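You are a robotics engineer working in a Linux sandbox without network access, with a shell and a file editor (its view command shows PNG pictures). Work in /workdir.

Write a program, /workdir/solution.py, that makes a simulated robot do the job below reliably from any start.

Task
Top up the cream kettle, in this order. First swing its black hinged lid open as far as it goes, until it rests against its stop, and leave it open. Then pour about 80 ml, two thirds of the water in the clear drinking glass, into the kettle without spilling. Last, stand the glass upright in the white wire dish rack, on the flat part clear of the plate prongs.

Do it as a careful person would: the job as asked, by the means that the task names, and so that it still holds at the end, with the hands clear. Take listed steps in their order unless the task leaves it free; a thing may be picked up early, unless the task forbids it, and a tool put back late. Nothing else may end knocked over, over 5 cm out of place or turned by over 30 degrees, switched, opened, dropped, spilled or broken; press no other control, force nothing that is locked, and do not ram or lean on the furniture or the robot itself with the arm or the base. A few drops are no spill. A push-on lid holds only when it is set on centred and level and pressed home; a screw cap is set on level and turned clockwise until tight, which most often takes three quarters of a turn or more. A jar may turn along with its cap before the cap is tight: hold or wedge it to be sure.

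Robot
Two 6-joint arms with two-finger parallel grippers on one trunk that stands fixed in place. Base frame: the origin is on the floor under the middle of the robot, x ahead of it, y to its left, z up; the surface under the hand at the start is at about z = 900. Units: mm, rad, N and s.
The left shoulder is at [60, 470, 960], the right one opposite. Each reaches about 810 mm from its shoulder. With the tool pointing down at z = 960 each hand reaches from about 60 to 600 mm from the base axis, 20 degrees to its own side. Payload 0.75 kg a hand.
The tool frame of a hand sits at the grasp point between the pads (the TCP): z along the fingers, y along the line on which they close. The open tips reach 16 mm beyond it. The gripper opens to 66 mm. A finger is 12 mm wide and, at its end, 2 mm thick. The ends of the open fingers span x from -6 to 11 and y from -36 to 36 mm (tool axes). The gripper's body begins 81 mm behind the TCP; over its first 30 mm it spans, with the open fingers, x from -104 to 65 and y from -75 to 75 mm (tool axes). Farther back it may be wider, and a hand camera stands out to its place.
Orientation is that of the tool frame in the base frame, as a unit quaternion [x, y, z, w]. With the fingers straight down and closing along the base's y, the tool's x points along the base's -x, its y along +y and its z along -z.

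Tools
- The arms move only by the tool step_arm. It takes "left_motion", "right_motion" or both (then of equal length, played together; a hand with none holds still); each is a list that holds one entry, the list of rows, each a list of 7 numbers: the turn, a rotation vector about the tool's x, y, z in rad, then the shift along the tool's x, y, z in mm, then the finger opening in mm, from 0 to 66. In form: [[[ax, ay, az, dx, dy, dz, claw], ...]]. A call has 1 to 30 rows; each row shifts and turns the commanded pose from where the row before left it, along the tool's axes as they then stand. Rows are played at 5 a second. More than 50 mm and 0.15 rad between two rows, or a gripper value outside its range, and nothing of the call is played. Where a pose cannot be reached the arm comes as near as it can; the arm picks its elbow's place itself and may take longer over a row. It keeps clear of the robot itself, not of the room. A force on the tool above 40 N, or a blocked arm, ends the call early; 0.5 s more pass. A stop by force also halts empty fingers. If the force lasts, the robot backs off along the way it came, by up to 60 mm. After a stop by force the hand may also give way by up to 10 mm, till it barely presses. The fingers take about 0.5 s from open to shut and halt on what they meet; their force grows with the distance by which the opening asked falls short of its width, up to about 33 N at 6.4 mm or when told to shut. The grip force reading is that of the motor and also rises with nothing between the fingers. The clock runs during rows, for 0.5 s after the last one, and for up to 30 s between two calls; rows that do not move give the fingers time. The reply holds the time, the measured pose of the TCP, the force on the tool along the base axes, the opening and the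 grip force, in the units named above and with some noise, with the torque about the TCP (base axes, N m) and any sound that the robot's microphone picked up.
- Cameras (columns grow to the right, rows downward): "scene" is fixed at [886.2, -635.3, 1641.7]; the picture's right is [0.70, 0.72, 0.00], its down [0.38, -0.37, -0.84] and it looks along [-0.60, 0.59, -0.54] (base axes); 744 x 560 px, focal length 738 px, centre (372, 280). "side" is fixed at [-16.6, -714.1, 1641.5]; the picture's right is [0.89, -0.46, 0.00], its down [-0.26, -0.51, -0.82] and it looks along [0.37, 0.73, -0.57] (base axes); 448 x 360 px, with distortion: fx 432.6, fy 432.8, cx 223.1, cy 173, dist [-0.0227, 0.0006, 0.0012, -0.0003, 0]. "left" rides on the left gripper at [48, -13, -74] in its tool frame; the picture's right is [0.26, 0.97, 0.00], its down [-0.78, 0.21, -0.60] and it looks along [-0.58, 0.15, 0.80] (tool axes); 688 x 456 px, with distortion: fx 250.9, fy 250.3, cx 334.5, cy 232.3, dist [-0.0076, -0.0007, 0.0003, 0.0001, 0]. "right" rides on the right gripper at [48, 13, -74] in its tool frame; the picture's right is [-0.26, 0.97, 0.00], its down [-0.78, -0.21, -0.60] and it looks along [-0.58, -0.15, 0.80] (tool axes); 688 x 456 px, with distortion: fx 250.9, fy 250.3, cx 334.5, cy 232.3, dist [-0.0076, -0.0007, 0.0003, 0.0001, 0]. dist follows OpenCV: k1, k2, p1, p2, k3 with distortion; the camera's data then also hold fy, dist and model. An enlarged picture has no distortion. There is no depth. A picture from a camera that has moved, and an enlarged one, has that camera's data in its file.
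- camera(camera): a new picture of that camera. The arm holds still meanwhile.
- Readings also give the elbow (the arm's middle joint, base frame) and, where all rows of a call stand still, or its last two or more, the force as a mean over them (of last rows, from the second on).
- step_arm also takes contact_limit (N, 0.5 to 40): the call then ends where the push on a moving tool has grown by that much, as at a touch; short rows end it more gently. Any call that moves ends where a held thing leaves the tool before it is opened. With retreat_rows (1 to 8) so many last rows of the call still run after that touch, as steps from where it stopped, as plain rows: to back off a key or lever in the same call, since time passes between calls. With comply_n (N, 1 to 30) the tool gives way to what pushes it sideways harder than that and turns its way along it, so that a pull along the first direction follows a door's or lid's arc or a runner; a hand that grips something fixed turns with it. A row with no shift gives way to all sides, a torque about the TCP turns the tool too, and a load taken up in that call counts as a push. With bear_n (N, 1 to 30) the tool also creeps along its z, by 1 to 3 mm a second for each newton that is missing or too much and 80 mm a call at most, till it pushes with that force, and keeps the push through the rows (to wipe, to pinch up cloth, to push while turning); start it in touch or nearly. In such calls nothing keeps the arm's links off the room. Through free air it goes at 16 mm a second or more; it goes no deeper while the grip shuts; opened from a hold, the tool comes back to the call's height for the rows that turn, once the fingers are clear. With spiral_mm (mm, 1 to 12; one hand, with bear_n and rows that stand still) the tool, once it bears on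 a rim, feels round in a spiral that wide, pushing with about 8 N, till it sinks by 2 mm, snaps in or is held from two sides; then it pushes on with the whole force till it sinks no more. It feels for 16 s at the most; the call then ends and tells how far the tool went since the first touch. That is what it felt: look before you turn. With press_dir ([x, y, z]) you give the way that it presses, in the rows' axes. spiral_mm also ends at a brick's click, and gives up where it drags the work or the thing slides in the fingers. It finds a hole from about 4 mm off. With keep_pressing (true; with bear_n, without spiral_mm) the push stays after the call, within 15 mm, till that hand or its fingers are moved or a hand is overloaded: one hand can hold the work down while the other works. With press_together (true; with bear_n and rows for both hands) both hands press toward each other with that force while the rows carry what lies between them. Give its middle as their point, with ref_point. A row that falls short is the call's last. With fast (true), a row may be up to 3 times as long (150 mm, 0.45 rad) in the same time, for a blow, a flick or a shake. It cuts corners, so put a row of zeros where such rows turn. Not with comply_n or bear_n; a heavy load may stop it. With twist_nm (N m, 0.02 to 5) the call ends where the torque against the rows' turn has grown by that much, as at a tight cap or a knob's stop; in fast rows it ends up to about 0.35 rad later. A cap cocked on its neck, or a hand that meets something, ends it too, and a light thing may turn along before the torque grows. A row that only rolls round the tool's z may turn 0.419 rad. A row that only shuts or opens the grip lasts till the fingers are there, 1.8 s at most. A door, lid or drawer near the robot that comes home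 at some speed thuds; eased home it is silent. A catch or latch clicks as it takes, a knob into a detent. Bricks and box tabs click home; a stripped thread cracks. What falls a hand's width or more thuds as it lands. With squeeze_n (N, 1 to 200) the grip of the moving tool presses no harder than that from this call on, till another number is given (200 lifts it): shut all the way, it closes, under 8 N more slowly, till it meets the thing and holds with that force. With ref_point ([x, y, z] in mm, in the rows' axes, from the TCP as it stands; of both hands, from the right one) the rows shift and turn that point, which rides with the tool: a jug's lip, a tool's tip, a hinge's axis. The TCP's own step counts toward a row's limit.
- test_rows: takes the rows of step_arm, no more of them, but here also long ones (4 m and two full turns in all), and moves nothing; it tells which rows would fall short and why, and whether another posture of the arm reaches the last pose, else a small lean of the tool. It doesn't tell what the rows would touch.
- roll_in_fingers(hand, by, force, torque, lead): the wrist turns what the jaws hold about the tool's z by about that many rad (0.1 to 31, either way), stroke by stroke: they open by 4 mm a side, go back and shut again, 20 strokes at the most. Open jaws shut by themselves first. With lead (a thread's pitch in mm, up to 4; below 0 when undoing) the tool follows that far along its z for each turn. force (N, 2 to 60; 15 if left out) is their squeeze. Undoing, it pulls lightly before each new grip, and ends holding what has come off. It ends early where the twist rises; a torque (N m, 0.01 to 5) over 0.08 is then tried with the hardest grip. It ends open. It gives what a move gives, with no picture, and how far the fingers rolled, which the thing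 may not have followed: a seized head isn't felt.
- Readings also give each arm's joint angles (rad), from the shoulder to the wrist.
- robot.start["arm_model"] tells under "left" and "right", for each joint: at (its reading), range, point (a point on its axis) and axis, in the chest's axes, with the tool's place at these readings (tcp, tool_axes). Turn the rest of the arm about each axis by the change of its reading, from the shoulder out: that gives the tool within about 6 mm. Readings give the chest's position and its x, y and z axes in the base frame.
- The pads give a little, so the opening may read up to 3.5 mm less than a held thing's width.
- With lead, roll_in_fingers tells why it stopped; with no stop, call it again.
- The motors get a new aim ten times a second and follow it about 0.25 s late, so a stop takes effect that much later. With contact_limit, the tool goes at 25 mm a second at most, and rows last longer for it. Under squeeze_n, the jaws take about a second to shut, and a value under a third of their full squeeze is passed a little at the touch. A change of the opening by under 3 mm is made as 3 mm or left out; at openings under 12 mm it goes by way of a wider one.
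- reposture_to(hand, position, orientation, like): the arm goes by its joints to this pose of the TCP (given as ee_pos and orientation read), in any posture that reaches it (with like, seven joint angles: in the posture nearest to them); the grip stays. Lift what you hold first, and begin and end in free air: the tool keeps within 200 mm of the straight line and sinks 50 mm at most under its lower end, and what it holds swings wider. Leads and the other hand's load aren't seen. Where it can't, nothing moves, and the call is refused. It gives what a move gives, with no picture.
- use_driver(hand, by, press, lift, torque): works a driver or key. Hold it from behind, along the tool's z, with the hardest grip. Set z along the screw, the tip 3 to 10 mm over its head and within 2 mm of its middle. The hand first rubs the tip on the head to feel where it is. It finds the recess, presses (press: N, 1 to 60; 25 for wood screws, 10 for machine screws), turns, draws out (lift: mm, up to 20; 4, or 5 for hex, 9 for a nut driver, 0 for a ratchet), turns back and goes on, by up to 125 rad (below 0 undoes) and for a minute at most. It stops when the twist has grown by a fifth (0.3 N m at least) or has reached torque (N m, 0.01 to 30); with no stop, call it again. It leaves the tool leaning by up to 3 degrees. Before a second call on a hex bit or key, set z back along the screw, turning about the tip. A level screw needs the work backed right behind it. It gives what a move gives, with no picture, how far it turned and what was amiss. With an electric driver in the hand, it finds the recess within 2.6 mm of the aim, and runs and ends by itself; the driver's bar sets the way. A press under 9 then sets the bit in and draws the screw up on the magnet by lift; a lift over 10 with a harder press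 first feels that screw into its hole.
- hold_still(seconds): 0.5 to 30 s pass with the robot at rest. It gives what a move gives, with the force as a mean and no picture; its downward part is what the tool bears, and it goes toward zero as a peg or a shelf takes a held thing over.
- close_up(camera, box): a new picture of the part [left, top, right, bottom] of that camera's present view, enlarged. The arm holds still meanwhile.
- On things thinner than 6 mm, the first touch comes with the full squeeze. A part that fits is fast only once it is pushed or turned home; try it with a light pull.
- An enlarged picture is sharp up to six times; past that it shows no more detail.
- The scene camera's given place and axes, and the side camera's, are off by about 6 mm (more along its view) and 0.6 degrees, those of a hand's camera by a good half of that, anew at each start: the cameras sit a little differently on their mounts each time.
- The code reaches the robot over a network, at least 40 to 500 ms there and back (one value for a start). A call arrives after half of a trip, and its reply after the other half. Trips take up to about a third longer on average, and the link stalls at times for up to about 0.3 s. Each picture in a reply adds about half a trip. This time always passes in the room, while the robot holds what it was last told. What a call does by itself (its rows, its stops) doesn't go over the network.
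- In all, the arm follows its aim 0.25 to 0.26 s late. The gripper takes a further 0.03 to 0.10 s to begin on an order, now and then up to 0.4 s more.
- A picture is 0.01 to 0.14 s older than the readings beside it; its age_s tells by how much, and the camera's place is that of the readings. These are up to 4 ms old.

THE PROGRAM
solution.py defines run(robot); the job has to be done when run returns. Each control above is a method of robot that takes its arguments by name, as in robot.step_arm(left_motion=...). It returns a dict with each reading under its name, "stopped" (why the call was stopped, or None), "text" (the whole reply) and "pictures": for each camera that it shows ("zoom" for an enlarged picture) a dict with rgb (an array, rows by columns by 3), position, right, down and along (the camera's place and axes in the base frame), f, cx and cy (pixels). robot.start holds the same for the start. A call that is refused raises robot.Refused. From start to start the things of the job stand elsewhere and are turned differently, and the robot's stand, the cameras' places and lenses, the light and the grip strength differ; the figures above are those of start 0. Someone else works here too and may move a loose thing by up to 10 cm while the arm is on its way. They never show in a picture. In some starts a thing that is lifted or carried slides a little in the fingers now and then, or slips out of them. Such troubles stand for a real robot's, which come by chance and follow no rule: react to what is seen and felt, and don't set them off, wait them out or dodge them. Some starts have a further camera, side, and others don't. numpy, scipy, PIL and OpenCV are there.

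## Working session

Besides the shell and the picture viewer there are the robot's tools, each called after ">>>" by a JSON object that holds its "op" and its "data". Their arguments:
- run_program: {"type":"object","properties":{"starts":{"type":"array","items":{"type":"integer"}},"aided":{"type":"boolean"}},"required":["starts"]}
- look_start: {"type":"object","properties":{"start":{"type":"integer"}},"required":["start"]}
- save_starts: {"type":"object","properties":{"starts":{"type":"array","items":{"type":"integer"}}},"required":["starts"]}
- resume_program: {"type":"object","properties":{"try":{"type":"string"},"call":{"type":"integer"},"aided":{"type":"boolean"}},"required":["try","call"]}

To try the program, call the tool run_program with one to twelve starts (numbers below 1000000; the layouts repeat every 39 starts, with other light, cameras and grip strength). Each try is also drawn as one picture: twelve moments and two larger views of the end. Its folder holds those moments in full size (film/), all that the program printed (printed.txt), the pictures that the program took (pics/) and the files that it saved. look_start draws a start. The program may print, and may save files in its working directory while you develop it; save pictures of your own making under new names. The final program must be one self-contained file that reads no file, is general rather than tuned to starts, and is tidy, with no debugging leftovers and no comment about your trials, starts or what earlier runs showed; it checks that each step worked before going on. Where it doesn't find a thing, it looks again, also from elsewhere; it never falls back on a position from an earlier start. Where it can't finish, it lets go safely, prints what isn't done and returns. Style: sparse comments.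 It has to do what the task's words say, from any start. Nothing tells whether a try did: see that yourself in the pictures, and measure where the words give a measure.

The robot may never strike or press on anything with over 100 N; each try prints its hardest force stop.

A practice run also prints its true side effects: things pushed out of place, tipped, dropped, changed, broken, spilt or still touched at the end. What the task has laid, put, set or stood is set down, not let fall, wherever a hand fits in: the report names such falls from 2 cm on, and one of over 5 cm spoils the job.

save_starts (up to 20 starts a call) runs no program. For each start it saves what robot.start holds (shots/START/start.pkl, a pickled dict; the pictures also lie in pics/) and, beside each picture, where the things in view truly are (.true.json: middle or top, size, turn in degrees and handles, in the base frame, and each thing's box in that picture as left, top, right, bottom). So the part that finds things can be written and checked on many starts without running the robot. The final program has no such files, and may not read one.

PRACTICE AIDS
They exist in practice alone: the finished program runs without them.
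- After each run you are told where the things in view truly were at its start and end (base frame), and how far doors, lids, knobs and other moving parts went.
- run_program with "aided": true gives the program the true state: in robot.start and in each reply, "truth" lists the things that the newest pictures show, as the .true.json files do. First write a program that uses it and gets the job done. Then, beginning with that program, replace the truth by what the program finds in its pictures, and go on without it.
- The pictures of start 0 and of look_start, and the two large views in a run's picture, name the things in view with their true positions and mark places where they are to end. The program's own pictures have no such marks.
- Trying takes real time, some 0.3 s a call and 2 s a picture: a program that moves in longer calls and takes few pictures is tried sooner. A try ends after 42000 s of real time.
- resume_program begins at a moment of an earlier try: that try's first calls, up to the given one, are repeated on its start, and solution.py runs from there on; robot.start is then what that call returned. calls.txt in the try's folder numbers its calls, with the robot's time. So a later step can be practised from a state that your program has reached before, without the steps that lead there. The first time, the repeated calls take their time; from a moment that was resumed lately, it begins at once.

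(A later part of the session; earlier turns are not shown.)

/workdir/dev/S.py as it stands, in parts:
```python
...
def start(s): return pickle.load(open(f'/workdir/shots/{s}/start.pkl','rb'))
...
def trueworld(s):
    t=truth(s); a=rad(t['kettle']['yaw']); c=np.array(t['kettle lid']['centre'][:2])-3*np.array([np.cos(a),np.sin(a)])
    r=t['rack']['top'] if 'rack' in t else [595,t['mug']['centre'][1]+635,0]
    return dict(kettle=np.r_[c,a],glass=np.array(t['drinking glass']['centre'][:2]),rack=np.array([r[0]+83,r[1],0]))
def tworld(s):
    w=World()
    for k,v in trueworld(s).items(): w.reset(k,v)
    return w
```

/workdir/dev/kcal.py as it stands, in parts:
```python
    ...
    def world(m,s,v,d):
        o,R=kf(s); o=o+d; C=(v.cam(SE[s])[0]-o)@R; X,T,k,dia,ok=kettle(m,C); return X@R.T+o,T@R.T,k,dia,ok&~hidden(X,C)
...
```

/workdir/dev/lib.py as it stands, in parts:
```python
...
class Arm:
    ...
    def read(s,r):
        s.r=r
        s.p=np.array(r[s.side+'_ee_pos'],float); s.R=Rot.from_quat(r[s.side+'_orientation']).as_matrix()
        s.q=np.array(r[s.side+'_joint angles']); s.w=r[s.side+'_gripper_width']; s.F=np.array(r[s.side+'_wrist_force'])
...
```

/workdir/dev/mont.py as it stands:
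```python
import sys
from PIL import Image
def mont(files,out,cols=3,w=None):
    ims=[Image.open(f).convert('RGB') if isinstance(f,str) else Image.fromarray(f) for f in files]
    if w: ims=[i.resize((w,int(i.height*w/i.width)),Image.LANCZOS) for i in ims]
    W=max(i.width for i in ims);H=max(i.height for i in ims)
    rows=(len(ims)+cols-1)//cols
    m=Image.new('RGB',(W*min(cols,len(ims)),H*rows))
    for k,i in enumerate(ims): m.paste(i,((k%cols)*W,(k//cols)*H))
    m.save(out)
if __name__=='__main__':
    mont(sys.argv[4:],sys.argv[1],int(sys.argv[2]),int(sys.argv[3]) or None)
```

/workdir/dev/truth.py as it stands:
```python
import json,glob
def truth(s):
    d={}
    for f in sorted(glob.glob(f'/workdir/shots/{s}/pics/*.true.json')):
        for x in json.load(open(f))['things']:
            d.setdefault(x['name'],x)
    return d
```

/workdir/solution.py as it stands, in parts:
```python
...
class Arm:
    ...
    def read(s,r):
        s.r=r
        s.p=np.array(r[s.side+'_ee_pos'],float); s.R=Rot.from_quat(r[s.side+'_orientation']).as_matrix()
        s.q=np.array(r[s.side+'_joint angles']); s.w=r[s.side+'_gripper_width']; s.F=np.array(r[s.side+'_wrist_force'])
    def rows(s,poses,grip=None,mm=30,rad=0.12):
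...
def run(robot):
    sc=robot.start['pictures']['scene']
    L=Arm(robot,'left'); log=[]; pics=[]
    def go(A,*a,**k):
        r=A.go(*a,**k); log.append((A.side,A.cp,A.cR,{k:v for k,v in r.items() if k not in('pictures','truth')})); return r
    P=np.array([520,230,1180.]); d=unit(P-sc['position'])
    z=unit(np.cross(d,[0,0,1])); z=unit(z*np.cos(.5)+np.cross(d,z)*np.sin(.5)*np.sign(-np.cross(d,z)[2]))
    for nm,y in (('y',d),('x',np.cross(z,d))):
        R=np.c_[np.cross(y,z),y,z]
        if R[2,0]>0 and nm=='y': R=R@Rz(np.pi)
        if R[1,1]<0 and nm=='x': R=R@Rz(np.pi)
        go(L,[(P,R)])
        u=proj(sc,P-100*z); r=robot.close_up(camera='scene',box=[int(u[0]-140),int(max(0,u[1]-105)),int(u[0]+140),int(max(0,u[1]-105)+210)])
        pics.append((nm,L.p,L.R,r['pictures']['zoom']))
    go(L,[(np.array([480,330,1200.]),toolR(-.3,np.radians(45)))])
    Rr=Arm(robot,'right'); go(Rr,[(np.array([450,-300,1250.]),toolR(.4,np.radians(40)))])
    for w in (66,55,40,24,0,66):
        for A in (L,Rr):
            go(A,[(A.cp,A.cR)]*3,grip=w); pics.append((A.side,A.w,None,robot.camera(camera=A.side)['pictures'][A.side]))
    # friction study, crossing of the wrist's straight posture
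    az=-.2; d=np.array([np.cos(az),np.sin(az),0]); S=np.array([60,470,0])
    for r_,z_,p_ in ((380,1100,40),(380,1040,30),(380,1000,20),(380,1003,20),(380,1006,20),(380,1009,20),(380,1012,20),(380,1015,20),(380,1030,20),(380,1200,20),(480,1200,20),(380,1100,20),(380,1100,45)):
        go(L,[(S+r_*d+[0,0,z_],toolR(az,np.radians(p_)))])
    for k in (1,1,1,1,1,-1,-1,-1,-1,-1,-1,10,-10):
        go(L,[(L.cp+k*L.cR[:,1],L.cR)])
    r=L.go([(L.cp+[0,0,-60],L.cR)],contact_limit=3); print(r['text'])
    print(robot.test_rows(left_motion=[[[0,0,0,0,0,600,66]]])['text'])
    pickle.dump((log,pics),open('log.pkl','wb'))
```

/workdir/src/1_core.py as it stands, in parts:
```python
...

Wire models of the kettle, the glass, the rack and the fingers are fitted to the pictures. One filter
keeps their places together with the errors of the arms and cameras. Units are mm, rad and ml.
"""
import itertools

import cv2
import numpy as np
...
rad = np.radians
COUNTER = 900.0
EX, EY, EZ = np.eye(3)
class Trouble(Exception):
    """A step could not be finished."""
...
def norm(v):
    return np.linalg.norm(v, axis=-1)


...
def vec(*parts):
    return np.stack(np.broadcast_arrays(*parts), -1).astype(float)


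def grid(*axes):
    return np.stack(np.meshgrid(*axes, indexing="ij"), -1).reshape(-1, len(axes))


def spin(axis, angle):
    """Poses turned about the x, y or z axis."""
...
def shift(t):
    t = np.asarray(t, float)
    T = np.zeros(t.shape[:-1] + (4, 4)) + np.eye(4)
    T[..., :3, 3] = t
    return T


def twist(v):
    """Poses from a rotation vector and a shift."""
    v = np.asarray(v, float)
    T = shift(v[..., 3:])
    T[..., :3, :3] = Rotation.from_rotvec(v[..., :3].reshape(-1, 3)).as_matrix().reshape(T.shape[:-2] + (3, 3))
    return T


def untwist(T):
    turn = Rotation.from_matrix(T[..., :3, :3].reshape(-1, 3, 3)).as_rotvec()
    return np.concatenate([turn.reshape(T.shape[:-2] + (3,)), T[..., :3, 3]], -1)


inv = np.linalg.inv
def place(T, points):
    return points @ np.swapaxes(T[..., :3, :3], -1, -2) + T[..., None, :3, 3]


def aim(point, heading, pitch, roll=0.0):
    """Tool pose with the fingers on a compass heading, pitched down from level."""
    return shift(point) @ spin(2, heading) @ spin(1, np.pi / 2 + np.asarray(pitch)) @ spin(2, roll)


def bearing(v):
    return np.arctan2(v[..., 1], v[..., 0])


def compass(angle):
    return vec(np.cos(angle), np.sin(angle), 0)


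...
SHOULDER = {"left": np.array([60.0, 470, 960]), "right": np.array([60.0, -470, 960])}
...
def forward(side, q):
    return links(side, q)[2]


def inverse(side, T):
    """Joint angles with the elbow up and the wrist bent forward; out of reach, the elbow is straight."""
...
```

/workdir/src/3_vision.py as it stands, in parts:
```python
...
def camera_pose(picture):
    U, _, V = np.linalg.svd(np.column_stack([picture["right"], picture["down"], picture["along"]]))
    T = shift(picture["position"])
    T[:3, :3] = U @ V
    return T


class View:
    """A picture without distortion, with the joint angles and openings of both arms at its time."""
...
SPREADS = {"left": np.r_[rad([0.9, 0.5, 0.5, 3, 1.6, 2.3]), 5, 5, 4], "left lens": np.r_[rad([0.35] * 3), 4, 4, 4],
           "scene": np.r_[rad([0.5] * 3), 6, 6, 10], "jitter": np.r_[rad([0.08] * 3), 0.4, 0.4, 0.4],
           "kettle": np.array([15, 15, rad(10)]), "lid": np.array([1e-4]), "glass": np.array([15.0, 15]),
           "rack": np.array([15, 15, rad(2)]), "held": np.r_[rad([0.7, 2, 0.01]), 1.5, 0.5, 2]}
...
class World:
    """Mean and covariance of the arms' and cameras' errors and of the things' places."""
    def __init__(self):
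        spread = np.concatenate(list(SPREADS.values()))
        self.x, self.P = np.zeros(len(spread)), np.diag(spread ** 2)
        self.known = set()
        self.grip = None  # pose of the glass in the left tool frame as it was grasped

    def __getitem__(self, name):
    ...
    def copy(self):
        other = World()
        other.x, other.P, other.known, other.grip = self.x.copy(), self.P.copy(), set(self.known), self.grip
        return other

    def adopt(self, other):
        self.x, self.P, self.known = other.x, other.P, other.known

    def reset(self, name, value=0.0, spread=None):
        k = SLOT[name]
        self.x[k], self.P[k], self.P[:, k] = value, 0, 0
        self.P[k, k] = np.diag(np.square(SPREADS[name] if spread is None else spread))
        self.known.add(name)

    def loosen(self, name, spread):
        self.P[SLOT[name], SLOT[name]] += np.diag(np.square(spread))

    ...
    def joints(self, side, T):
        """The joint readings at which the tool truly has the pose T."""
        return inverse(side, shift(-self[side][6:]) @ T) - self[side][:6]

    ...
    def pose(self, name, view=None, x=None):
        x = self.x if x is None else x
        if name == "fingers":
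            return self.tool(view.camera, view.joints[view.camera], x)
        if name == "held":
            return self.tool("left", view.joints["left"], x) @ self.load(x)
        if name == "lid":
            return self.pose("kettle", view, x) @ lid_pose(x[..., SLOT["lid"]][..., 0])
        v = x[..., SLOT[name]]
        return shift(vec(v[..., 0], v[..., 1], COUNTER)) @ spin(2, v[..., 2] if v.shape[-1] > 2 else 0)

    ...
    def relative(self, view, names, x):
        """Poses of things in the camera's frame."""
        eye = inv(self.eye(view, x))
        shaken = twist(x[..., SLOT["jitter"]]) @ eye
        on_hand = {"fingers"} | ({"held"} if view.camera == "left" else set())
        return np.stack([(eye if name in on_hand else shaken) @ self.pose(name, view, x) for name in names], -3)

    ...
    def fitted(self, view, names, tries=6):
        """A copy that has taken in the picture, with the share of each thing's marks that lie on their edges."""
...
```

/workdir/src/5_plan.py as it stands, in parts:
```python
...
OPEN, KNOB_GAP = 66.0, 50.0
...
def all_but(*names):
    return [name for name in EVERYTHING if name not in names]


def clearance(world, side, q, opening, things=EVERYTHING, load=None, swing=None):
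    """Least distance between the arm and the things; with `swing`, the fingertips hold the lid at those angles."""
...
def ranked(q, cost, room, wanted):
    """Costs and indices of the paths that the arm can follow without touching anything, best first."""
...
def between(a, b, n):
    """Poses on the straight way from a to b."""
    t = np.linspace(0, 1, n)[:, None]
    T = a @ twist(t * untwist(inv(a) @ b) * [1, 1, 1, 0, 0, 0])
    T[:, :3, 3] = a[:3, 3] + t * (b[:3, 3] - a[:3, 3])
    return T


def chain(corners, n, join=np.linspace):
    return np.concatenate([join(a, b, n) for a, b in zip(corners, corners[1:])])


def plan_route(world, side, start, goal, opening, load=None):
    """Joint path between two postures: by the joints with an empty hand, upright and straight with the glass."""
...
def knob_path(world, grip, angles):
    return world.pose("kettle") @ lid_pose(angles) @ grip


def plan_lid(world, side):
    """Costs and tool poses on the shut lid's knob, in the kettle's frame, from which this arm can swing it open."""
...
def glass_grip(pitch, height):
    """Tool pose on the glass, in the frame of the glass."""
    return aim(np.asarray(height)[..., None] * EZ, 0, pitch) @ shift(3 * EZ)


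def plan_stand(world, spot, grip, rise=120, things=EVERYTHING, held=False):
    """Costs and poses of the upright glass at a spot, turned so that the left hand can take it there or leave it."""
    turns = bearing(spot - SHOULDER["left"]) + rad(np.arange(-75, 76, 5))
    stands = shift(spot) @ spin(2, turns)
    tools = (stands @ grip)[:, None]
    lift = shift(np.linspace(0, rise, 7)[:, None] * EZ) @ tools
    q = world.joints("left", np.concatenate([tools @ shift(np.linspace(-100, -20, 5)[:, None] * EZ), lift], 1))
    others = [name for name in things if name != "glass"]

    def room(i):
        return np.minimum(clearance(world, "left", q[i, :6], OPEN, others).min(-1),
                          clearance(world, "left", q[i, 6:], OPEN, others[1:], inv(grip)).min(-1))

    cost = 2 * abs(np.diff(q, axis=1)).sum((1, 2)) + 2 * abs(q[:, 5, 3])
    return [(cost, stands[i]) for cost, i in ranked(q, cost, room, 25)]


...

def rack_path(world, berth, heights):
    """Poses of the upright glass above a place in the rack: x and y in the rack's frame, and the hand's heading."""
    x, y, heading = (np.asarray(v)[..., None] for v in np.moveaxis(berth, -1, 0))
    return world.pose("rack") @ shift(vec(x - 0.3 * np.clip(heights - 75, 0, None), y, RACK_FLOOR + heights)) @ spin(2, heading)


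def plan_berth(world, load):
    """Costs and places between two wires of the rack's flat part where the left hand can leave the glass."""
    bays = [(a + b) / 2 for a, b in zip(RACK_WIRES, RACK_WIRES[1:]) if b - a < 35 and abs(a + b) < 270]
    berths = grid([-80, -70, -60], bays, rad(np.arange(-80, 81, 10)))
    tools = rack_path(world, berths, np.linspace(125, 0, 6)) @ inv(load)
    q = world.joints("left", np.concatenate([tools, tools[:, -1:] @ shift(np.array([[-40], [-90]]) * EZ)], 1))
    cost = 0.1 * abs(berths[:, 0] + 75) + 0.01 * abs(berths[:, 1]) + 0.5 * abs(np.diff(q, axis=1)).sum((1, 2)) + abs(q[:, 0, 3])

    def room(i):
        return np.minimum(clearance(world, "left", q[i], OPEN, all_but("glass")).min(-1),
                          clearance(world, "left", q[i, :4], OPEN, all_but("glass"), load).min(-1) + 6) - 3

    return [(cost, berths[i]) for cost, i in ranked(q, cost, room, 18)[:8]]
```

```bash
cd /workdir; python - <<'E'
s=open('src/5_plan.py').read()
a=s.index('def plan_stand'); b=s.index('def rack_path')
s=s[:a]+'''def plan_stand(world, side, spot, grip):
    """Costs and poses of the upright glass at a spot, turned so that this hand can take it there or leave it."""
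    stands = shift(spot) @ spin(2, bearing(spot - SHOULDER[side]) + rad(np.arange(-75, 76, 5)))
    tools = (stands @ grip)[:, None]
    lift = shift(np.linspace(0, 120, 7)[:, None] * EZ) @ tools
    q = world.joints(side, np.concatenate([tools @ shift(np.linspace(-100, -20, 5)[:, None] * EZ), lift], 1))

    def room(i):
        return np.minimum(clearance(world, side, q[i, :6], OPEN, all_but("glass")).min(-1),
                          clearance(world, side, q[i, 5:], OPEN, all_but("glass", "counter"), inv(grip)).min(-1))

    cost = 2 * abs(np.diff(q, axis=1)).sum((1, 2)) + 2 * abs(q[:, 5, 3])
    return [(cost, stands[i]) for cost, i in ranked(q, cost, room, 25)]


def pour_path(world, pour, tilts, onset):
    """Poses of the glass as it tilts over the kettle's rim; water runs from the tilt `onset` on.

    `pour` holds the hand's heading, the direction of the pour and some extra height.
    """
    heading, direction, extra = (np.asarray(v)[..., None] for v in np.moveaxis(pour, -1, 0))
    running = np.clip(tilts, onset - rad(3), rad(72))
    drop = (17 + 38 * np.cos(running)) / np.sin(running)
    back = np.maximum(22, 60 - (drop * np.sin(tilts) - 17) / np.maximum(np.cos(tilts), 0.1)) + 20 * np.clip(1 - tilts / running, 0, 1)
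    lip = world.pose("kettle")[:3, 3] + (KETTLE_TOP + drop + extra)[..., None] * EZ - back[..., None] * compass(direction)
    return shift(lip) @ spin(2, direction) @ spin(1, tilts) @ shift([-RIM_R, 0, -GLASS_H]) @ spin(2, heading - direction)


def plan_pour(world, side, load, onset, last):
    """Costs and parameters of the pours that this arm can make up to the `last` tilt."""
    options = grid(rad(np.arange(-70, 71, 10)), rad(np.r_[-135:-40:15, 45:140:15]), [0, 8, 18, 30, 45])
    heading = bearing(world.pose("kettle")[:3, 3] - SHOULDER[side]) + options[:, 0]
    pours = vec(heading, heading + options[:, 1], options[:, 2])
    q = world.joints(side, pour_path(world, pours, np.linspace(0, last, 9), onset) @ inv(load))
    cost = 0.3 * options[:, 2] + 4 * abs(np.cos(options[:, 1])) + 0.5 * abs(np.diff(q, axis=1)).sum((1, 2)) + abs(q[:, 0, 3])
    best = ranked(q, cost, lambda i: clearance(world, side, q[i], 58, all_but("glass"), load).min(-1) - 4, 14)
    return [(cost, pours[i]) for cost, i in best[:8]]


'''+s[b:]
s=s.replace('if b - a < 35 and abs(a + b) < 270]','if b - a < 35]').replace("np.linspace(125, 0, 6)","np.linspace(120, 0, 6)").replace("x - 0.3 * np.clip(heights - 75, 0, None)","x - 0.5 * np.clip(heights - 70, 0, None)")
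open('src/5_plan.py','w').write(s)
E
cat > dev/t.py <<'E'
from S import *
for s in range(39):
    w=tworld(s); w.reset('lid',LID_OPEN,[.01]); t=time.time(); out=[]
    for side in SHOULDER:
      for p,h in ((15,62),(25,58),(35,65)):
        g=glass_grip(rad(p),h); st=plan_stand(w,side,w.pose('glass')[:3,3],g); po=plan_pour(w,side,inv(g),rad(55),rad(82))
        out.append((round(float(st[0][0])) if st else None, (round(float(po[0][0])),int(po[0][1][2])) if po else None))
    be=[]
    for p,h in ((30,95),(37,95),(45,95),(52,90),(60,85)):
        g=glass_grip(rad(p),h); b=plan_berth(w,inv(g)); be.append(round(float(b[0][0])) if b else None)
    print(s,round(np.degrees(w['kettle'][2])),out[:3],out[3:],be)
E
python dev/t.py | sed 's/None/-/g; s/, /,/g'
```

```text
0 -84 [(11,(8,8)),(6,(8,8)),(5,(8,8))] [(-,(11,18)),(-,(18,45)),(-,(42,45))] [11,7,5,6,5]
1 -90 [(12,(9,8)),(7,(9,8)),(7,(8,8))] [(-,(14,30)),(-,(44,45)),(-,-)] [11,4,4,6,4]
2 -72 [(11,(8,8)),(6,(8,8)),(6,(8,8))] [(-,(11,18)),(-,(18,45)),(-,(24,45))] [11,5,4,5,4]
3 169 [(11,(14,30)),(5,(33,45)),(5,-)] [(-,(11,18)),(-,(18,45)),(-,(21,45))] [11,4,4,6,4]
4 129 [(11,-),(5,-),(5,-)] [(12,(10,18)),(6,(10,8)),(7,(19,45))] [11,7,5,6,5]
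5 -132 [(11,(10,18)),(6,(14,30)),(5,(21,45))] [(-,-),(-,-),(-,-)] [11,5,4,6,3]
6 98 [(12,(22,45)),(6,-),(6,-)] [(-,(8,8)),(-,(8,8)),(-,(9,8))] [11,4,4,6,4]
7 164 [(11,(14,30)),(6,(21,45)),(6,-)] [(-,(11,18)),(-,(18,45)),(-,(21,45))] [11,4,4,6,4]
8 162 [(11,(13,18)),(6,(22,45)),(6,-)] [(-,(12,18)),(-,(18,45)),(-,(34,45))] [23,21,13,13,8]
9 -127 [(11,(10,18)),(6,(10,18)),(5,(21,45))] [(-,-),(-,-),(-,-)] [11,5,4,5,4]
10 82 [(12,(23,30)),(10,(51,45)),(9,-)] [(-,(8,8)),(-,(8,8)),(-,(8,8))] [11,4,4,6,4]
11 -59 [(11,(9,8)),(6,(8,8)),(6,(8,8))] [(-,(11,18)),(-,(18,45)),(-,(38,45))] [11,4,4,6,4]
12 -76 [(14,(8,8)),(9,(8,8)),(8,(7,8))] [(-,(11,18)),(-,(18,45)),(-,(31,45))] [11,4,4,6,4]
13 176 [(11,(17,45)),(5,(35,45)),(5,-)] [(36,(11,18)),(-,(18,45)),(-,(21,45))] [17,13,10,11,12]
14 108 [(12,(25,30)),(6,-),(6,-)] [(22,(8,8)),(-,(8,8)),(-,(13,18))] [11,4,4,6,4]
15 -41 [(11,(8,8)),(6,(8,8)),(6,(8,8))] [(-,(11,18)),(-,(18,45)),(-,(31,45))] [11,4,4,6,4]
16 -92 [(11,(10,18)),(5,(8,18)),(5,(30,8))] [(14,(11,18)),(11,(18,45)),(-,(26,45))] [11,5,4,5,4]
17 -83 [(11,(8,8)),(5,(9,18)),(5,(8,8))] [(29,(11,18)),(-,(18,45)),(-,-)] [-,38,27,25,-]
18 97 [(11,(16,30)),(6,-),(5,-)] [(-,(8,8)),(-,(8,8)),(-,(8,8))] [11,4,4,6,4]
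19 73 [(11,(23,45)),(5,-),(5,-)] [(11,(9,8)),(5,(8,8)),(5,(8,8))] [11,7,5,6,5]
20 -83 [(11,(10,8)),(5,(9,18)),(5,(8,18))] [(-,(11,18)),(-,(18,45)),(-,(45,45))] [23,21,21,19,9]
21 -2 [(11,(8,8)),(6,(8,8)),(6,(15,18))] [(-,(9,8)),(-,(10,8)),(-,(17,8))] [11,4,4,6,4]
22 -55 [(11,(8,8)),(5,(8,8)),(5,(8,8))] [(-,(11,18)),(-,(18,30)),(-,(21,45))] [11,4,4,6,4]
23 112 [(11,-),(6,-),(5,-)] [(-,(9,8)),(-,(8,8)),(-,(9,8))] [11,5,4,5,4]
24 -127 [(11,(10,18)),(6,(10,18)),(5,(33,45))] [(-,(56,45)),(-,-),(-,-)] [11,4,4,6,4]
25 61 [(11,(11,18)),(6,(18,45)),(6,(21,45))] [(-,(8,8)),(-,(8,8)),(-,(8,8))] [23,21,13,13,8]
26 -62 [(11,(9,8)),(6,(8,8)),(6,(8,8))] [(-,(11,18)),(-,(18,45)),(-,(21,45))] [11,5,4,6,3]
27 -176 [(13,(11,18)),(8,(18,45)),(8,(21,45))] [(-,(11,18)),(-,(18,45)),(-,(57,45))] [11,4,4,6,4]
28 82 [(11,(13,30)),(5,(21,45)),(5,-)] [(-,(8,8)),(-,(8,8)),(-,(8,8))] [-,39,29,-,-]
29 -73 [(11,(8,8)),(5,(8,8)),(5,(8,8))] [(13,(11,18)),(20,(18,45)),(54,(21,45))] [11,7,5,6,5]
30 -16 [(12,(8,8)),(7,(8,8)),(7,(9,8))] [(-,(12,18)),(-,(14,30)),(-,(24,45))] [11,5,4,6,3]
31 108 [(11,-),(6,-),(5,-)] [(-,(9,8)),(-,(8,8)),(-,(14,30))] [23,21,21,19,9]
32 -28 [(11,(10,18)),(6,(9,18)),(5,(18,45))] [(14,(10,8)),(12,(10,8)),(-,(17,18))] [11,5,4,5,4]
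33 166 [(12,(11,18)),(6,(18,45)),(6,-)] [(-,(11,18)),(-,(18,45)),(-,(20,45))] [11,5,4,6,3]
34 99 [(11,(34,30)),(6,-),(6,-)] [(29,(8,8)),(-,(8,8)),(-,(9,8))] [11,5,4,5,4]
35 89 [(11,(21,30)),(6,(54,30)),(5,-)] [(19,(8,8)),(43,(8,8)),(-,(8,8))] [11,4,4,6,4]
36 -18 [(11,(10,18)),(5,(10,18)),(5,(18,18))] [(-,(9,8)),(-,(9,8)),(-,(14,30))] [11,4,4,6,4]
37 -96 [(11,(9,8)),(6,(9,18)),(6,(9,18))] [(-,(11,18)),(-,(19,45)),(-,-)] [11,4,4,6,4]
38 -90 [(11,(9,18)),(6,(21,45)),(5,-)] [(-,(11,18)),(-,(18,45)),(-,(23,45))] [23,21,21,19,9]
```

```bash
cd /workdir
python - <<'E'
s=open('src/5_plan.py').read()
a=s.index('def rack_path')
s=s[:a]+'''def rack_path(world, berth, heights):
    """Poses of the glass above a place in the rack, leaning back while it is high.

    `berth` holds x and y in the rack's frame, the hand's heading and the lean.
    """
    x, y, heading, lean = (np.asarray(v)[..., None] for v in np.moveaxis(berth, -1, 0))
    foot = shift(vec(x - 0.3 * np.clip(heights - 70, 0, None), y, RACK_FLOOR + heights))
    return world.pose("rack") @ foot @ spin(2, heading) @ spin(1, -lean * np.clip((heights - 40) / 90, 0, 1))


def plan_berth(world, load):
    """Costs and places between two wires of the rack's flat part where the left hand can leave the glass."""
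    bays = [(a + b) / 2 for a, b in zip(RACK_WIRES, RACK_WIRES[1:]) if b - a < 35]
    berths = grid([-80, -70, -60], bays, rad(np.arange(-60, 61, 10)), rad([0, 15]))
    tools = rack_path(world, berths, np.linspace(130, 0, 6)) @ inv(load)
    q = world.joints("left", np.concatenate([tools, tools[:, -1:] @ shift(np.array([[-25], [-50]]) * EZ)], 1))
    cost = (0.1 * abs(berths[:, 0] + 75) + 0.01 * abs(berths[:, 1]) + 8 * berths[:, 3]
            + 0.5 * abs(np.diff(q, axis=1)).sum((1, 2)) + abs(q[:, 0, 3]))

    def room(i):
        return np.minimum(clearance(world, "left", q[i], OPEN, all_but("glass")).min(-1),
                          clearance(world, "left", q[i, :4], OPEN, all_but("glass"), load).min(-1) + 6) - 3

    return [(cost, berths[i]) for cost, i in ranked(q, cost, room, 18)[:8]]


'''
open('src/5_plan.py','w').write(s)
s=open('src/3_vision.py').read()
s=s.replace("""        self.grip = None  # pose of the glass in the left tool frame as it was grasped
""","""        self.hand, self.grip = None, None  # who holds the glass, and its pose in that tool's frame
        self.floor = COUNTER  # what the glass stands on
""")
s=s.replace("""        other = World()
        other.x, other.P, other.known, other.grip = self.x.copy(), self.P.copy(), set(self.known), self.grip
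        return other

    def adopt(self, other):
        self.x, self.P, self.known = other.x, other.P, other.known
""","""        return deepcopy(self)
""")
s=s.replace('return self.tool("left", view.joints["left"], x) @ self.load(x)','return self.tool(self.hand, view.joints[self.hand], x) @ self.load(x)')
s=s.replace("return shift(vec(v[..., 0], v[..., 1], COUNTER))",'return shift(vec(v[..., 0], v[..., 1], self.floor if name == "glass" else COUNTER))')
s=s.replace('{"held"} if view.camera == "left" else set()','{"held"} if view.camera == self.hand else set()')
open('src/3_vision.py','w').write(s)
s=open('src/1_core.py').read()
s=s.replace("import itertools\n","import itertools\nfrom copy import deepcopy\n")
open('src/1_core.py','w').write(s)
E
cat > src/6_rig.py <<'E'
# ---------------------------------------------------------------- driving the robot

FREE, CARRY, SLOW = 30.0, 20.0, 7.0  # paces in mm a row
SLACK = rad([0.3, 0.8, 0.5, 0.35, 0.15, 0.25])


class Arm:
    """Readings and command of one arm. Its joints sag and stick, so the command leads them by a learned amount."""

    def __init__(self, side, reply):
        self.side, self.claw = side, OPEN
        self.read(reply)
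        self.command, self.in_step = self.pose, False
        self.mount = inv(self.pose) @ camera_pose(reply["pictures"][side])
        self.home = self.q
        self.sag, self.slack = np.zeros(6), SLACK

    def read(self, reply):
        self.position, self.orientation = reply[self.side + "_ee_pos"], reply[self.side + "_orientation"]
        self.angles, self.opening = reply[self.side + "_joint angles"], reply[self.side + "_gripper_width"]
        self.pose = shift(self.position)
        self.pose[:3, :3] = Rotation.from_quat(self.orientation).as_matrix()
        self.q = inverse(self.side, self.pose)

    def learn(self, aim, push):
        lag = np.clip(aim - self.q, -0.05, 0.05)
        self.sag = self.sag + lag * (1 - 0.35 * abs(push))
        self.slack = np.clip(self.slack + 0.35 * lag * push, 0.2 * SLACK, 3 * SLACK)


class Rig:
    """The robot together with what is known of its surroundings."""

    def __init__(self, robot):
        self.robot, self.world = robot, World()
        self.arms = {side: Arm(side, robot.start) for side in SHOULDER}

    def read(self, reply):
        for arm in self.arms.values():
            arm.read(reply)
        return reply

    def tool(self, side):
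        return self.world.tool(side, self.arms[side].q)

    def load(self, side):
        return self.world.load() if self.world.hand == side else None

    def play(self, side, commands):
        arm, rows = self.arms[side], []
        for command in commands:
            step = untwist(inv(arm.command) @ command)
            way = between(arm.command, command, 2 + int(max(norm(step[:3]) / 0.14, norm(step[3:]) / 45)))
            rows += [[*map(float, row), arm.claw] for row in untwist(inv(way[:-1]) @ way[1:])]
            arm.command = command
        for k in range(0, len(rows), 30):
            reply = self.read(self.robot.step_arm(**{side + "_motion": [rows[k:k + 30]]}))
            if reply["stopped"]:
                arm.command, arm.in_step = arm.pose, False
                raise Trouble(f"the {side} arm was stopped ({reply['stopped']})")

    def go(self, side, path, pace, learn=True):
        """Follow joint angles, starting and ending softly."""
        arm = self.arms[side]
        path = np.vstack([arm.q, path])
        poses = forward(side, path)
        steps = untwist(inv(poses[:-1]) @ poses[1:])
        length = np.r_[0, np.cumsum(np.maximum(norm(steps[:, 3:]), 260 * norm(steps[:, :3])) + 1e-6)]
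        parts = int(np.ceil(1.5 * length[-1] / pace / 26))
        t = np.linspace(0, 1, 2 + int(1.5 * length[-1] / pace / parts))[1:]
        last, push = path[0], np.zeros(6)
        for k in range(parts):
            commands = []
            for q in vec(*[np.interp((k + t * t * (3 - 2 * t)) / parts * length[-1], length, c) for c in path.T]):
                last, push = q, np.clip(push + (q - last) / rad(0.15), -1, 1)
                commands.append(q + arm.sag + arm.slack * push)
            self.play(side, forward(side, np.array(commands + commands[-1:] * 2 * (k == parts - 1))))
        if self.miss(side, last) > 35:
            arm.command, arm.in_step = arm.pose, False
            raise Trouble(f"the {side} arm did not get where it was sent")
        if learn:
            arm.learn(last, push)

    def miss(self, side, q):
        error = untwist(inv(self.arms[side].pose) @ forward(side, q))
        return max(norm(error[3:]), 150 * norm(error[:3]))

    def glide(self, side, poses, pace, learn=True):
        """Move the tool straight from one true pose to the next."""
        self.go(side, self.world.joints(side, chain([self.tool(side), *poses], 5, between)[1:]), pace, learn)

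    def settle(self, side, pose, within=1.2):
        q = self.world.joints(side, pose)
        for _ in range(5):
            if self.miss(side, q) > within:
                self.go(side, q, SLOW)

    def travel(self, side, goal):
        """Go to a posture through free air."""
        arm = self.arms[side]
        if not arm.in_step:
            self.read(self.robot.reposture_to(hand=side, position=arm.position, orientation=arm.orientation, like=arm.angles))
            arm.in_step = True
        route = plan_route(self.world, side, arm.q, goal, arm.opening, self.load(side))
        if route is None:
            raise Trouble(f"no free way for the {side} arm")
        self.go(side, route, FREE if self.world.hand != side else CARRY)

    def grip(self, side, claw):
        """Set the fingers while the arm rests without pushing; returns their opening."""
        arm = self.arms[side]
        arm.claw = claw
        self.play(side, [forward(side, arm.q + arm.sag)] * 5)
        return arm.opening

    def view(self, camera, picture):
        joints = {side: arm.q for side, arm in self.arms.items()}
        if camera in self.arms:
            joints[camera] = inverse(camera, camera_pose(picture) @ inv(self.arms[camera].mount))
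        return View(camera, picture, joints, {side: arm.opening for side, arm in self.arms.items()})

    def shoot(self, camera, point=None, radius=None):
        """A new view, enlarged round a point if one is given."""
        if point is None:
            return self.view(camera, self.robot.camera(camera=camera)["pictures"][camera])
        whole = dict(self.robot.start["pictures"][camera])
        size = np.array(whole["rgb"].shape[1::-1])
        if camera in self.arms:
            eye = self.tool(camera) @ self.arms[camera].mount @ twist(self.world[camera + " lens"])
        else:
            eye = camera_pose(whole) @ twist(self.world[camera])
        p = place(inv(eye), np.array([point]))[0]
        half = size * np.clip(whole["f"] * radius / max(p[2], 1) / size[1], 1 / 12, 1 / 2)
        middle = np.clip([whole["cx"], whole["cy"]] + whole["f"] * p[:2] / max(p[2], 1), half, size - half)
        box = [int(round(v)) for v in (*(middle - half), *(middle + half))]
        return self.view(camera, self.robot.close_up(camera=camera, box=box)["pictures"]["zoom"])


E
cat > dev/x1.py <<'E'
import pickle,time
np.set_printoptions(precision=1,suppress=True,linewidth=170)
LOG=[];VIEWS=[];T0=time.process_time()
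_read=Rig.read
def _r(self,reply):
    _read(self,reply); self.reply=reply
    LOG.append(({k:v for k,v in reply.items() if k not in('pictures','text')},{s:(a.command,a.sag,a.slack) for s,a in self.arms.items()})); return reply
Rig.read=_r
class Spy:
    def __init__(s,robot): s.r=robot; s.start=robot.start; s.Refused=robot.Refused; s.truth={t['name']:t for t in robot.start.get('truth',[])}; s.n=0
    def __getattr__(s,k):
        def f(**kw):
            r=getattr(s.r,k)(**kw); s.truth.update({t['name']:t for t in r.get('truth') or []}); s.last=r
            if k in('camera','close_up'): s.n+=1
            return r
        return f
def look(rig,cam,names,point=None,radius=None,tag='',take=True):
    v=rig.shoot(cam,point,radius); w=rig.world
    VIEWS.append((rig.robot.n,tag,cam,v.joints,v.openings,w.__dict__.copy(),dict(rig.robot.truth)))
    if cam in SHOULDER: w.loosen(cam,SPREADS[cam]*0.06)
    w2,sh=w.fitted(v,names)
    print('look',rig.robot.n,tag,cam,{k:round(x,2) for k,x in sh.items()})
    if take and sh and max(sh.values())>.3: rig.world=w2
def status(rig,side,tag):
    t=rig.robot.truth; r=rig.reply
    print(tag,'t',r['time_s'],'w',r[side+'_gripper_width'],'F',r[side+'_wrist_force'],'lid',t['kettle lid']['now'],t['kettle lid']['centre'],'glass',t['drinking glass']['centre'],t['drinking glass']['tilt'])
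def init(rig):
    t=rig.robot.truth; w=rig.world
    a=rad(t['kettle']['yaw']); c=np.array(t['kettle lid']['centre'][:2])-3*np.array([np.cos(a),np.sin(a)])
    r=t['rack']['top'] if 'rack' in t else [595,t['mug']['centre'][1]+635,0]
    w.reset('kettle',np.r_[c,a],[2,2,.03]); w.reset('glass',t['drinking glass']['centre'][:2],[2,2]); w.reset('rack',[r[0]+83,r[1],0],[2,2,.005])
    for cam in ('scene','left','right'):
        v=rig.view(cam,rig.robot.start['pictures'][cam])
        rig.world,sh=rig.world.fitted(v,['rack','kettle','lid'] if cam=='scene' else ['fingers']); print(cam,sh)
def survey(rig,side):
    s=1 if side=='left' else -1
    for p,h,pi,ro in (((300,300,1290),-25,62,25),((260,230,1290),-55,60,-25)) if s>0 else (((280,300,1290),-40,55,25),((240,230,1290),-65,62,-25)):
        rig.travel(side,rig.world.joints(side,aim(np.array(p)*[1,s,1],s*rad(h),rad(pi),s*rad(ro))))
        look(rig,side,['rack','kettle','lid','glass','fingers'],tag='survey')
    print(side,np.degrees(rig.world[side][:6]),rig.world[side][6:],rig.world[side+' lens'][3:])
def lid(rig):
    cost,side,grip=min([(c,s,g) for s in SHOULDER for c,g in plan_lid(rig.world,s)],key=lambda p:p[0]); print('lid',side,round(cost,1))
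    survey(rig,side); arm=rig.arms[side]; arm.claw=KNOB_GAP
    at=lambda a,back=0: knob_path(rig.world,grip,a)@shift(-back*EZ)
    rig.travel(side,rig.world.joints(side,at(0,90)))
    look(rig,side,['rack','kettle','lid','fingers'],tag='knob90')
    rig.glide(side,[at(0,35)],SLOW); rig.settle(side,at(0,35))
    look(rig,side,['rack','kettle','lid','fingers'],tag='knob35')
    rig.glide(side,[at(0)],SLOW); print('miss',rig.miss(side,rig.world.joints(side,at(0)))); rig.settle(side,at(0),2)
    rig.grip(side,0); look(rig,side,[],tag='knob'); K=rig.world.pose('kettle')[:3,3]
    look(rig,'scene',[],K+220*EZ,120,tag='knob'); status(rig,side,'gripped')
    for a0,a1 in ((0,20),(20,50),(50,75),(75,82),(82,87)):
        rig.glide(side,list(at(rad(np.linspace(a0,a1,5)[1:]))),SLOW*1.5,learn=False)
        look(rig,'scene',[],K+220*EZ,120,tag=f'lid{a1}'); status(rig,side,f'lid{a1} miss {rig.miss(side,rig.world.joints(side,at(rad(a1)))):.1f}')
    rig.grip(side,KNOB_GAP); rig.world.reset('lid',LID_OPEN,[.05]); rig.glide(side,[rig.tool(side)@shift(-60*EZ)],CARRY)
    look(rig,side,[],tag='lidopen')
    arm.claw=OPEN; rig.travel(side,arm.home); rig.world.loosen('kettle',[3,3,.03])
    look(rig,'scene',['kettle','lid'],K+150*EZ,170,tag='open'); status(rig,side,'home'); print(np.degrees(rig.world['lid']))
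    return side
def take(rig,side,pitch,h):
    g=glass_grip(rad(pitch),h); stand=plan_stand(rig.world,side,rig.world.pose('glass')[:3,3],g)[0][1]; head=bearing(stand[:3,0])
    at=lambda back=0: rig.world.pose('glass')@spin(2,head)@g@shift(-back*EZ)
    rig.travel(side,rig.world.joints(side,at(110))); look(rig,side,['rack','kettle','glass','fingers'],tag='glass110')
    rig.glide(side,[at(50)],SLOW*2); rig.settle(side,at(50)); look(rig,side,['glass','fingers'],tag='glass50')
    rig.glide(side,[at()],SLOW); print('miss',rig.miss(side,rig.world.joints(side,at()))); rig.settle(side,at(),2); look(rig,side,[],tag='around')
    rig.grip(side,0); w=rig.world; w.hand=side; w.grip=inv(g); w.reset('held'); w.known.discard('glass')
    look(rig,side,[],tag='shut'); status(rig,side,'shut'); print('tool',rig.tool(side)[:3,3])
    rig.glide(side,[shift(40*EZ)@rig.tool(side)],SLOW); look(rig,side,[],tag='lifted'); status(rig,side,'lifted')
    return w.pose('glass')@spin(2,head)
def put(rig,side,stand):
    at=lambda up: shift(up*EZ)@stand@inv(rig.world.load())
    rig.travel(side,rig.world.joints(side,at(40))); rig.glide(side,[at(12)],SLOW); rig.settle(side,at(12))
    rig.glide(side,[at(-5)],SLOW/2,False); print('down',(rig.tool(side)@rig.world.load())[:3,3]); release(rig,side,stand)
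def release(rig,side,stand):
    rig.grip(side,OPEN); w=rig.world; w.hand=w.grip=None; w.reset('glass',stand[:2,3],[2,2]); w.floor=stand[2,3]
    rig.glide(side,[rig.tool(side)@shift(-(100 if w.floor<910 else 50)*EZ)],SLOW*2); look(rig,side,['glass','fingers'],tag='left'); status(rig,side,'released')
def pour(rig,side,tilts):
    load=rig.world.load(); onset=rad(55); p=plan_pour(rig.world,side,load,onset,rad(84))[0]; print('pour',p[0],np.degrees(p[1][:2]),p[1][2]); p=p[1]
    at=lambda t: pour_path(rig.world,p,rad(np.atleast_1d(t)),onset)@inv(load)
    rig.travel(side,rig.world.joints(side,at(0)[0])); last=0; K=rig.world.pose('kettle')[:3,3]
    for t in tilts:
        rig.glide(side,list(at(np.linspace(last,t,6)[1:])),CARRY if t<50 else 5); last=t
        G=rig.tool(side)@load
        look(rig,'scene',[],K+250*EZ,130,tag=f'tilt{t}'); status(rig,side,f'tilt{t} {np.degrees(np.arccos(G[2,2])):.1f} {place(G,np.array([56*EZ]))[0]}')
        if t<50 or t==tilts[-1]: look(rig,side,[],tag=f'tilt{t}')
    rig.glide(side,list(at(np.linspace(last,0,9)[1:])),CARRY); look(rig,'scene',[],K+200*EZ,130,tag='back')
def rack(rig):
    load=rig.world.load(); c,b=plan_berth(rig.world,load)[0]; print('berth',c,b)
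    at=lambda h: rack_path(rig.world,b,np.atleast_1d(h)*1.)@inv(load)
    rig.travel('left',rig.world.joints('left',at(130)[0])); look(rig,'left',['rack'],tag='over')
    rig.glide('left',list(at([100,70,40,15])),SLOW*1.5); rig.settle('left',at(15)[0]); look(rig,'left',['rack'],tag='low'); rig.settle('left',at(15)[0])
    rig.glide('left',list(at(-6)),SLOW/2,False); print('down',(rig.tool('left')@load)[:3,3]); release(rig,'left',rack_path(rig.world,b,np.zeros(1))[0])
    rig.travel('left',rig.arms['left'].home); look(rig,'scene',['glass','rack'],rig.world.pose('glass')[:3,3]+56*EZ,100,tag='end'); status(rig,'left','end')
def run(robot):
    rig=Rig(Spy(robot))
    try:
        init(rig); look(rig,'scene',['glass'],rig.world.pose('glass')[:3,3]+56*EZ,70,tag='level')
        if lid(rig)!='left': survey(rig,'left')
        st=take(rig,'left',20,58); pour(rig,'left',[0,45,58,64,70,76]); put(rig,'left',st)
        rig.travel('left',rig.arms['left'].home); look(rig,'scene',['glass'],rig.world.pose('glass')[:3,3]+56*EZ,70,tag='level')
        take(rig,'left',50,90); rack(rig)
    finally:
        pickle.dump((LOG,VIEWS),open('log.pkl','wb')); print('cpu',time.process_time()-T0)
E
cat src/*.py dev/x1.py > solution.py; python -c "import solution"
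```

```text
(no output)
```

>>> {"op": "run_program", "data": {"starts": [0], "aided": true}}

```text
start 0: the program ran to its end; ended at 266 s after 120 calls; force stops 0; side effects: kettle tipped; spilled 74 ml or g; kettle was pushed out of place; kettle lid was not taken as far as it goes; something was spilt; picture: runs/006_start0/film.png
truly, at the start (base frame, mm): kettle lid middle [340.0, -34.0, 1099.0], turned to -0.0 degrees (shut 0.0, open 82.0); drinking glass middle [456.0, 257.0, 956.0], turned 162.0 degrees; kettle middle [342.0, -62.0, 998.0], turned -84.0 degrees; rack top [595.0, 210.0, 928.0], turned -90.0 degrees; sponge middle [450.0, 505.0, 916.0]; mug middle [565.0, -425.0, 947.0], turned -130.0 degrees; steel scourer middle [563.0, 506.0, 915.0]; dishwasher tablet middle [567.0, -532.0, 911.0], turned -86.0 degrees; dishwasher tablet middle [570.0, -570.0, 911.0], turned -83.0 degrees; tablet dish middle [570.0, -570.0, 917.0], turned -86.0 degrees; dishwasher tablet middle [573.0, -608.0, 911.0], turned -80.0 degrees; washing-up liquid middle [665.0, 505.0, 1012.0], turned -15.0 degrees; top kitchen unit drawer middle [484.0, -353.0, 772.0], slid to 0.0 (shut 0.0, open 460.0); kettle switch middle [249.0, -96.0, 922.0], turned to -0.0 degrees (shut 0.0, open 14.0); dishwasher program dial middle [255.0, 240.0, 777.0], turned to 0.0 degrees (shut 0.0, open 240.0)
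truly, at the end (base frame, mm): kettle lid middle [343.0, -123.0, 1097.0], turned to -0.0 degrees (shut 0.0, open 82.0); drinking glass middle [619.0, 277.0, 984.0], turned 145.0 degrees; kettle middle [340.0, -79.0, 1002.0], turned -79.0 degrees; rack top [595.0, 210.0, 928.0], turned -90.0 degrees; sponge middle [450.0, 505.0, 916.0]; mug middle [565.0, -425.0, 947.0], turned -130.0 degrees; steel scourer middle [563.0, 506.0, 915.0]; dishwasher tablet middle [567.0, -532.0, 911.0], turned -86.0 degrees; dishwasher tablet middle [570.0, -570.0, 911.0], turned -83.0 degrees; tablet dish middle [570.0, -570.0, 917.0], turned -86.0 degrees; dishwasher tablet middle [573.0, -608.0, 911.0], turned -80.0 degrees; washing-up liquid middle [665.0, 505.0, 1012.0], turned -15.0 degrees; top kitchen unit drawer middle [484.0, -353.0, 772.0], slid to 0.0 (shut 0.0, open 460.0)
truly, parts that move: kettle lid turns from 0 (shut) to 82 (open) degrees: -0 at the start, -0 to 0.1 on the way, -0 at the end; top kitchen unit drawer slides from 0 (shut) to 460 (open) mm: 0 at the start, 0 to 0 on the way, 0 at the end; kettle switch turns from 0 (shut) to 14 (open) degrees: -0 at the start, -0 to -0 on the way, -0 at the end; dishwasher program dial turns from 0 (shut) to 240 (open) degrees: 0 at the start, 0 to 0 on the way, 0 at the end; soap pump slides from 0 (shut) to 13 (open) mm: -0 at the start, -0 to -0 on the way, -0 at the end
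ed t 105.0 w 55.6 F [0.9, 0.2, -11.9] lid -0.0 [343.0, -123.0, 1097.0] glass [456.0, 256.0, 987.0] 1
pour 8.280777556693138 [-110.8 -155.8] 8.0
look 22 tilt0 scene {}
tilt0 0.6 [ 456.2   21.2 1102.9] t 125.7 w 55.6 F [-21.8, 11.9, -9.7] lid -0.0 [343.0, -123.0, 1097.0] glass [459.0, 22.0, 1103.0] 1
look 23 tilt0 left {}
look 24 tilt45 scene {}
tilt45 45.1 [ 428.4    8.7 1129. ] t 131.2 w 55.6 F [19.3, -15.4, 4.1] lid -0.0 [343.0, -123.0, 1097.0] glass [433.0, 11.0, 1130.0] 45
look 25 tilt45 left {}
look 26 tilt58 scene {}
tilt58 57.6 [ 415.4    2.8 1143.7] t 137.1 w 55.6 F [20.1, -20.2, 9.4] lid -0.0 [343.0, -123.0, 1097.0] glass [420.0, 5.0, 1145.0] 58
look 27 tilt64 scene {}
tilt64 64.2 [ 418.2    3.2 1142.1] t 140.6 w 55.6 F [17.2, -18.2, 6.9] lid -0.0 [343.0, -123.0, 1097.0] glass [423.0, 5.0, 1144.0] 64
look 28 tilt70 scene {}
tilt70 69.7 [ 417.     3.3 1143.4] t 144.0 w 55.6 F [18.0, -20.3, 10.1] lid -0.0 [343.0, -123.0, 1097.0] glass [421.0, 6.0, 1145.0] 70
look 29 tilt76 scene {}
tilt76 76.4 [ 414.9    3.3 1149.6] t 147.6 w 55.6 F [9.4, -11.2, 0.7] lid -0.0 [343.0, -123.0, 1097.0] glass [420.0, 6.0, 1152.0] 76
look 30 tilt76 left {}
look 31 back scene {}
down [457.3 256.3 900. ]
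look 32 left left {'glass': np.float64(0.27), 'fingers': np.float64(0.89)}
released t 187.0 w 65.6 F [-3.7, 11.4, -1.9] lid -0.0 [343.0, -123.0, 1097.0] glass [458.0, 256.0, 956.0] 0
look 33 level scene {'glass': np.float64(0.68)}
look 34 glass110 left {'rack': np.float64(0.54), 'kettle': np.float64(0.04), 'glass': np.float64(0.51), 'fingers': np.float64(0.9)}
look 35 glass50 left {'glass': np.float64(0.47), 'fingers': np.float64(0.91)}
miss 2.049374746181531
look 36 around left {}
look 37 shut left {}
shut t 220.4 w 57.2 F [6.0, -1.8, 2.0] lid -0.0 [343.0, -123.0, 1097.0] glass [460.0, 257.0, 956.0] 1
tool [459.5 255.4 987.8]
look 38 lifted left {}
lifted t 223.9 w 57.2 F [3.1, 0.0, -11.2] lid -0.0 [343.0, -123.0, 1097.0] glass [460.0, 257.0, 990.0] 1
berth 7.9686353849982625 [-60.  70.  -1.   0.]
look 39 over left {'rack': np.float64(0.46)}
look 40 low left {'rack': np.float64(0.42)}
down [621.1 276.5 927.3]
look 41 left left {'glass': np.float64(0.45), 'fingers': np.float64(0.9)}
released t 259.2 w 65.9 F [23.0, -3.7, 3.4] lid -0.0 [343.0, -123.0, 1097.0] glass [619.0, 277.0, 984.0] 0
look 42 end scene {'glass': np.float64(0.57), 'rack': np.float64(0.62)}
end t 265.1 w 65.9 F [11.7, 0.1, 9.8] lid -0.0 [343.0, -123.0, 1097.0] glass [619.0, 277.0, 984.0] 0
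cpu 9.562225827
```

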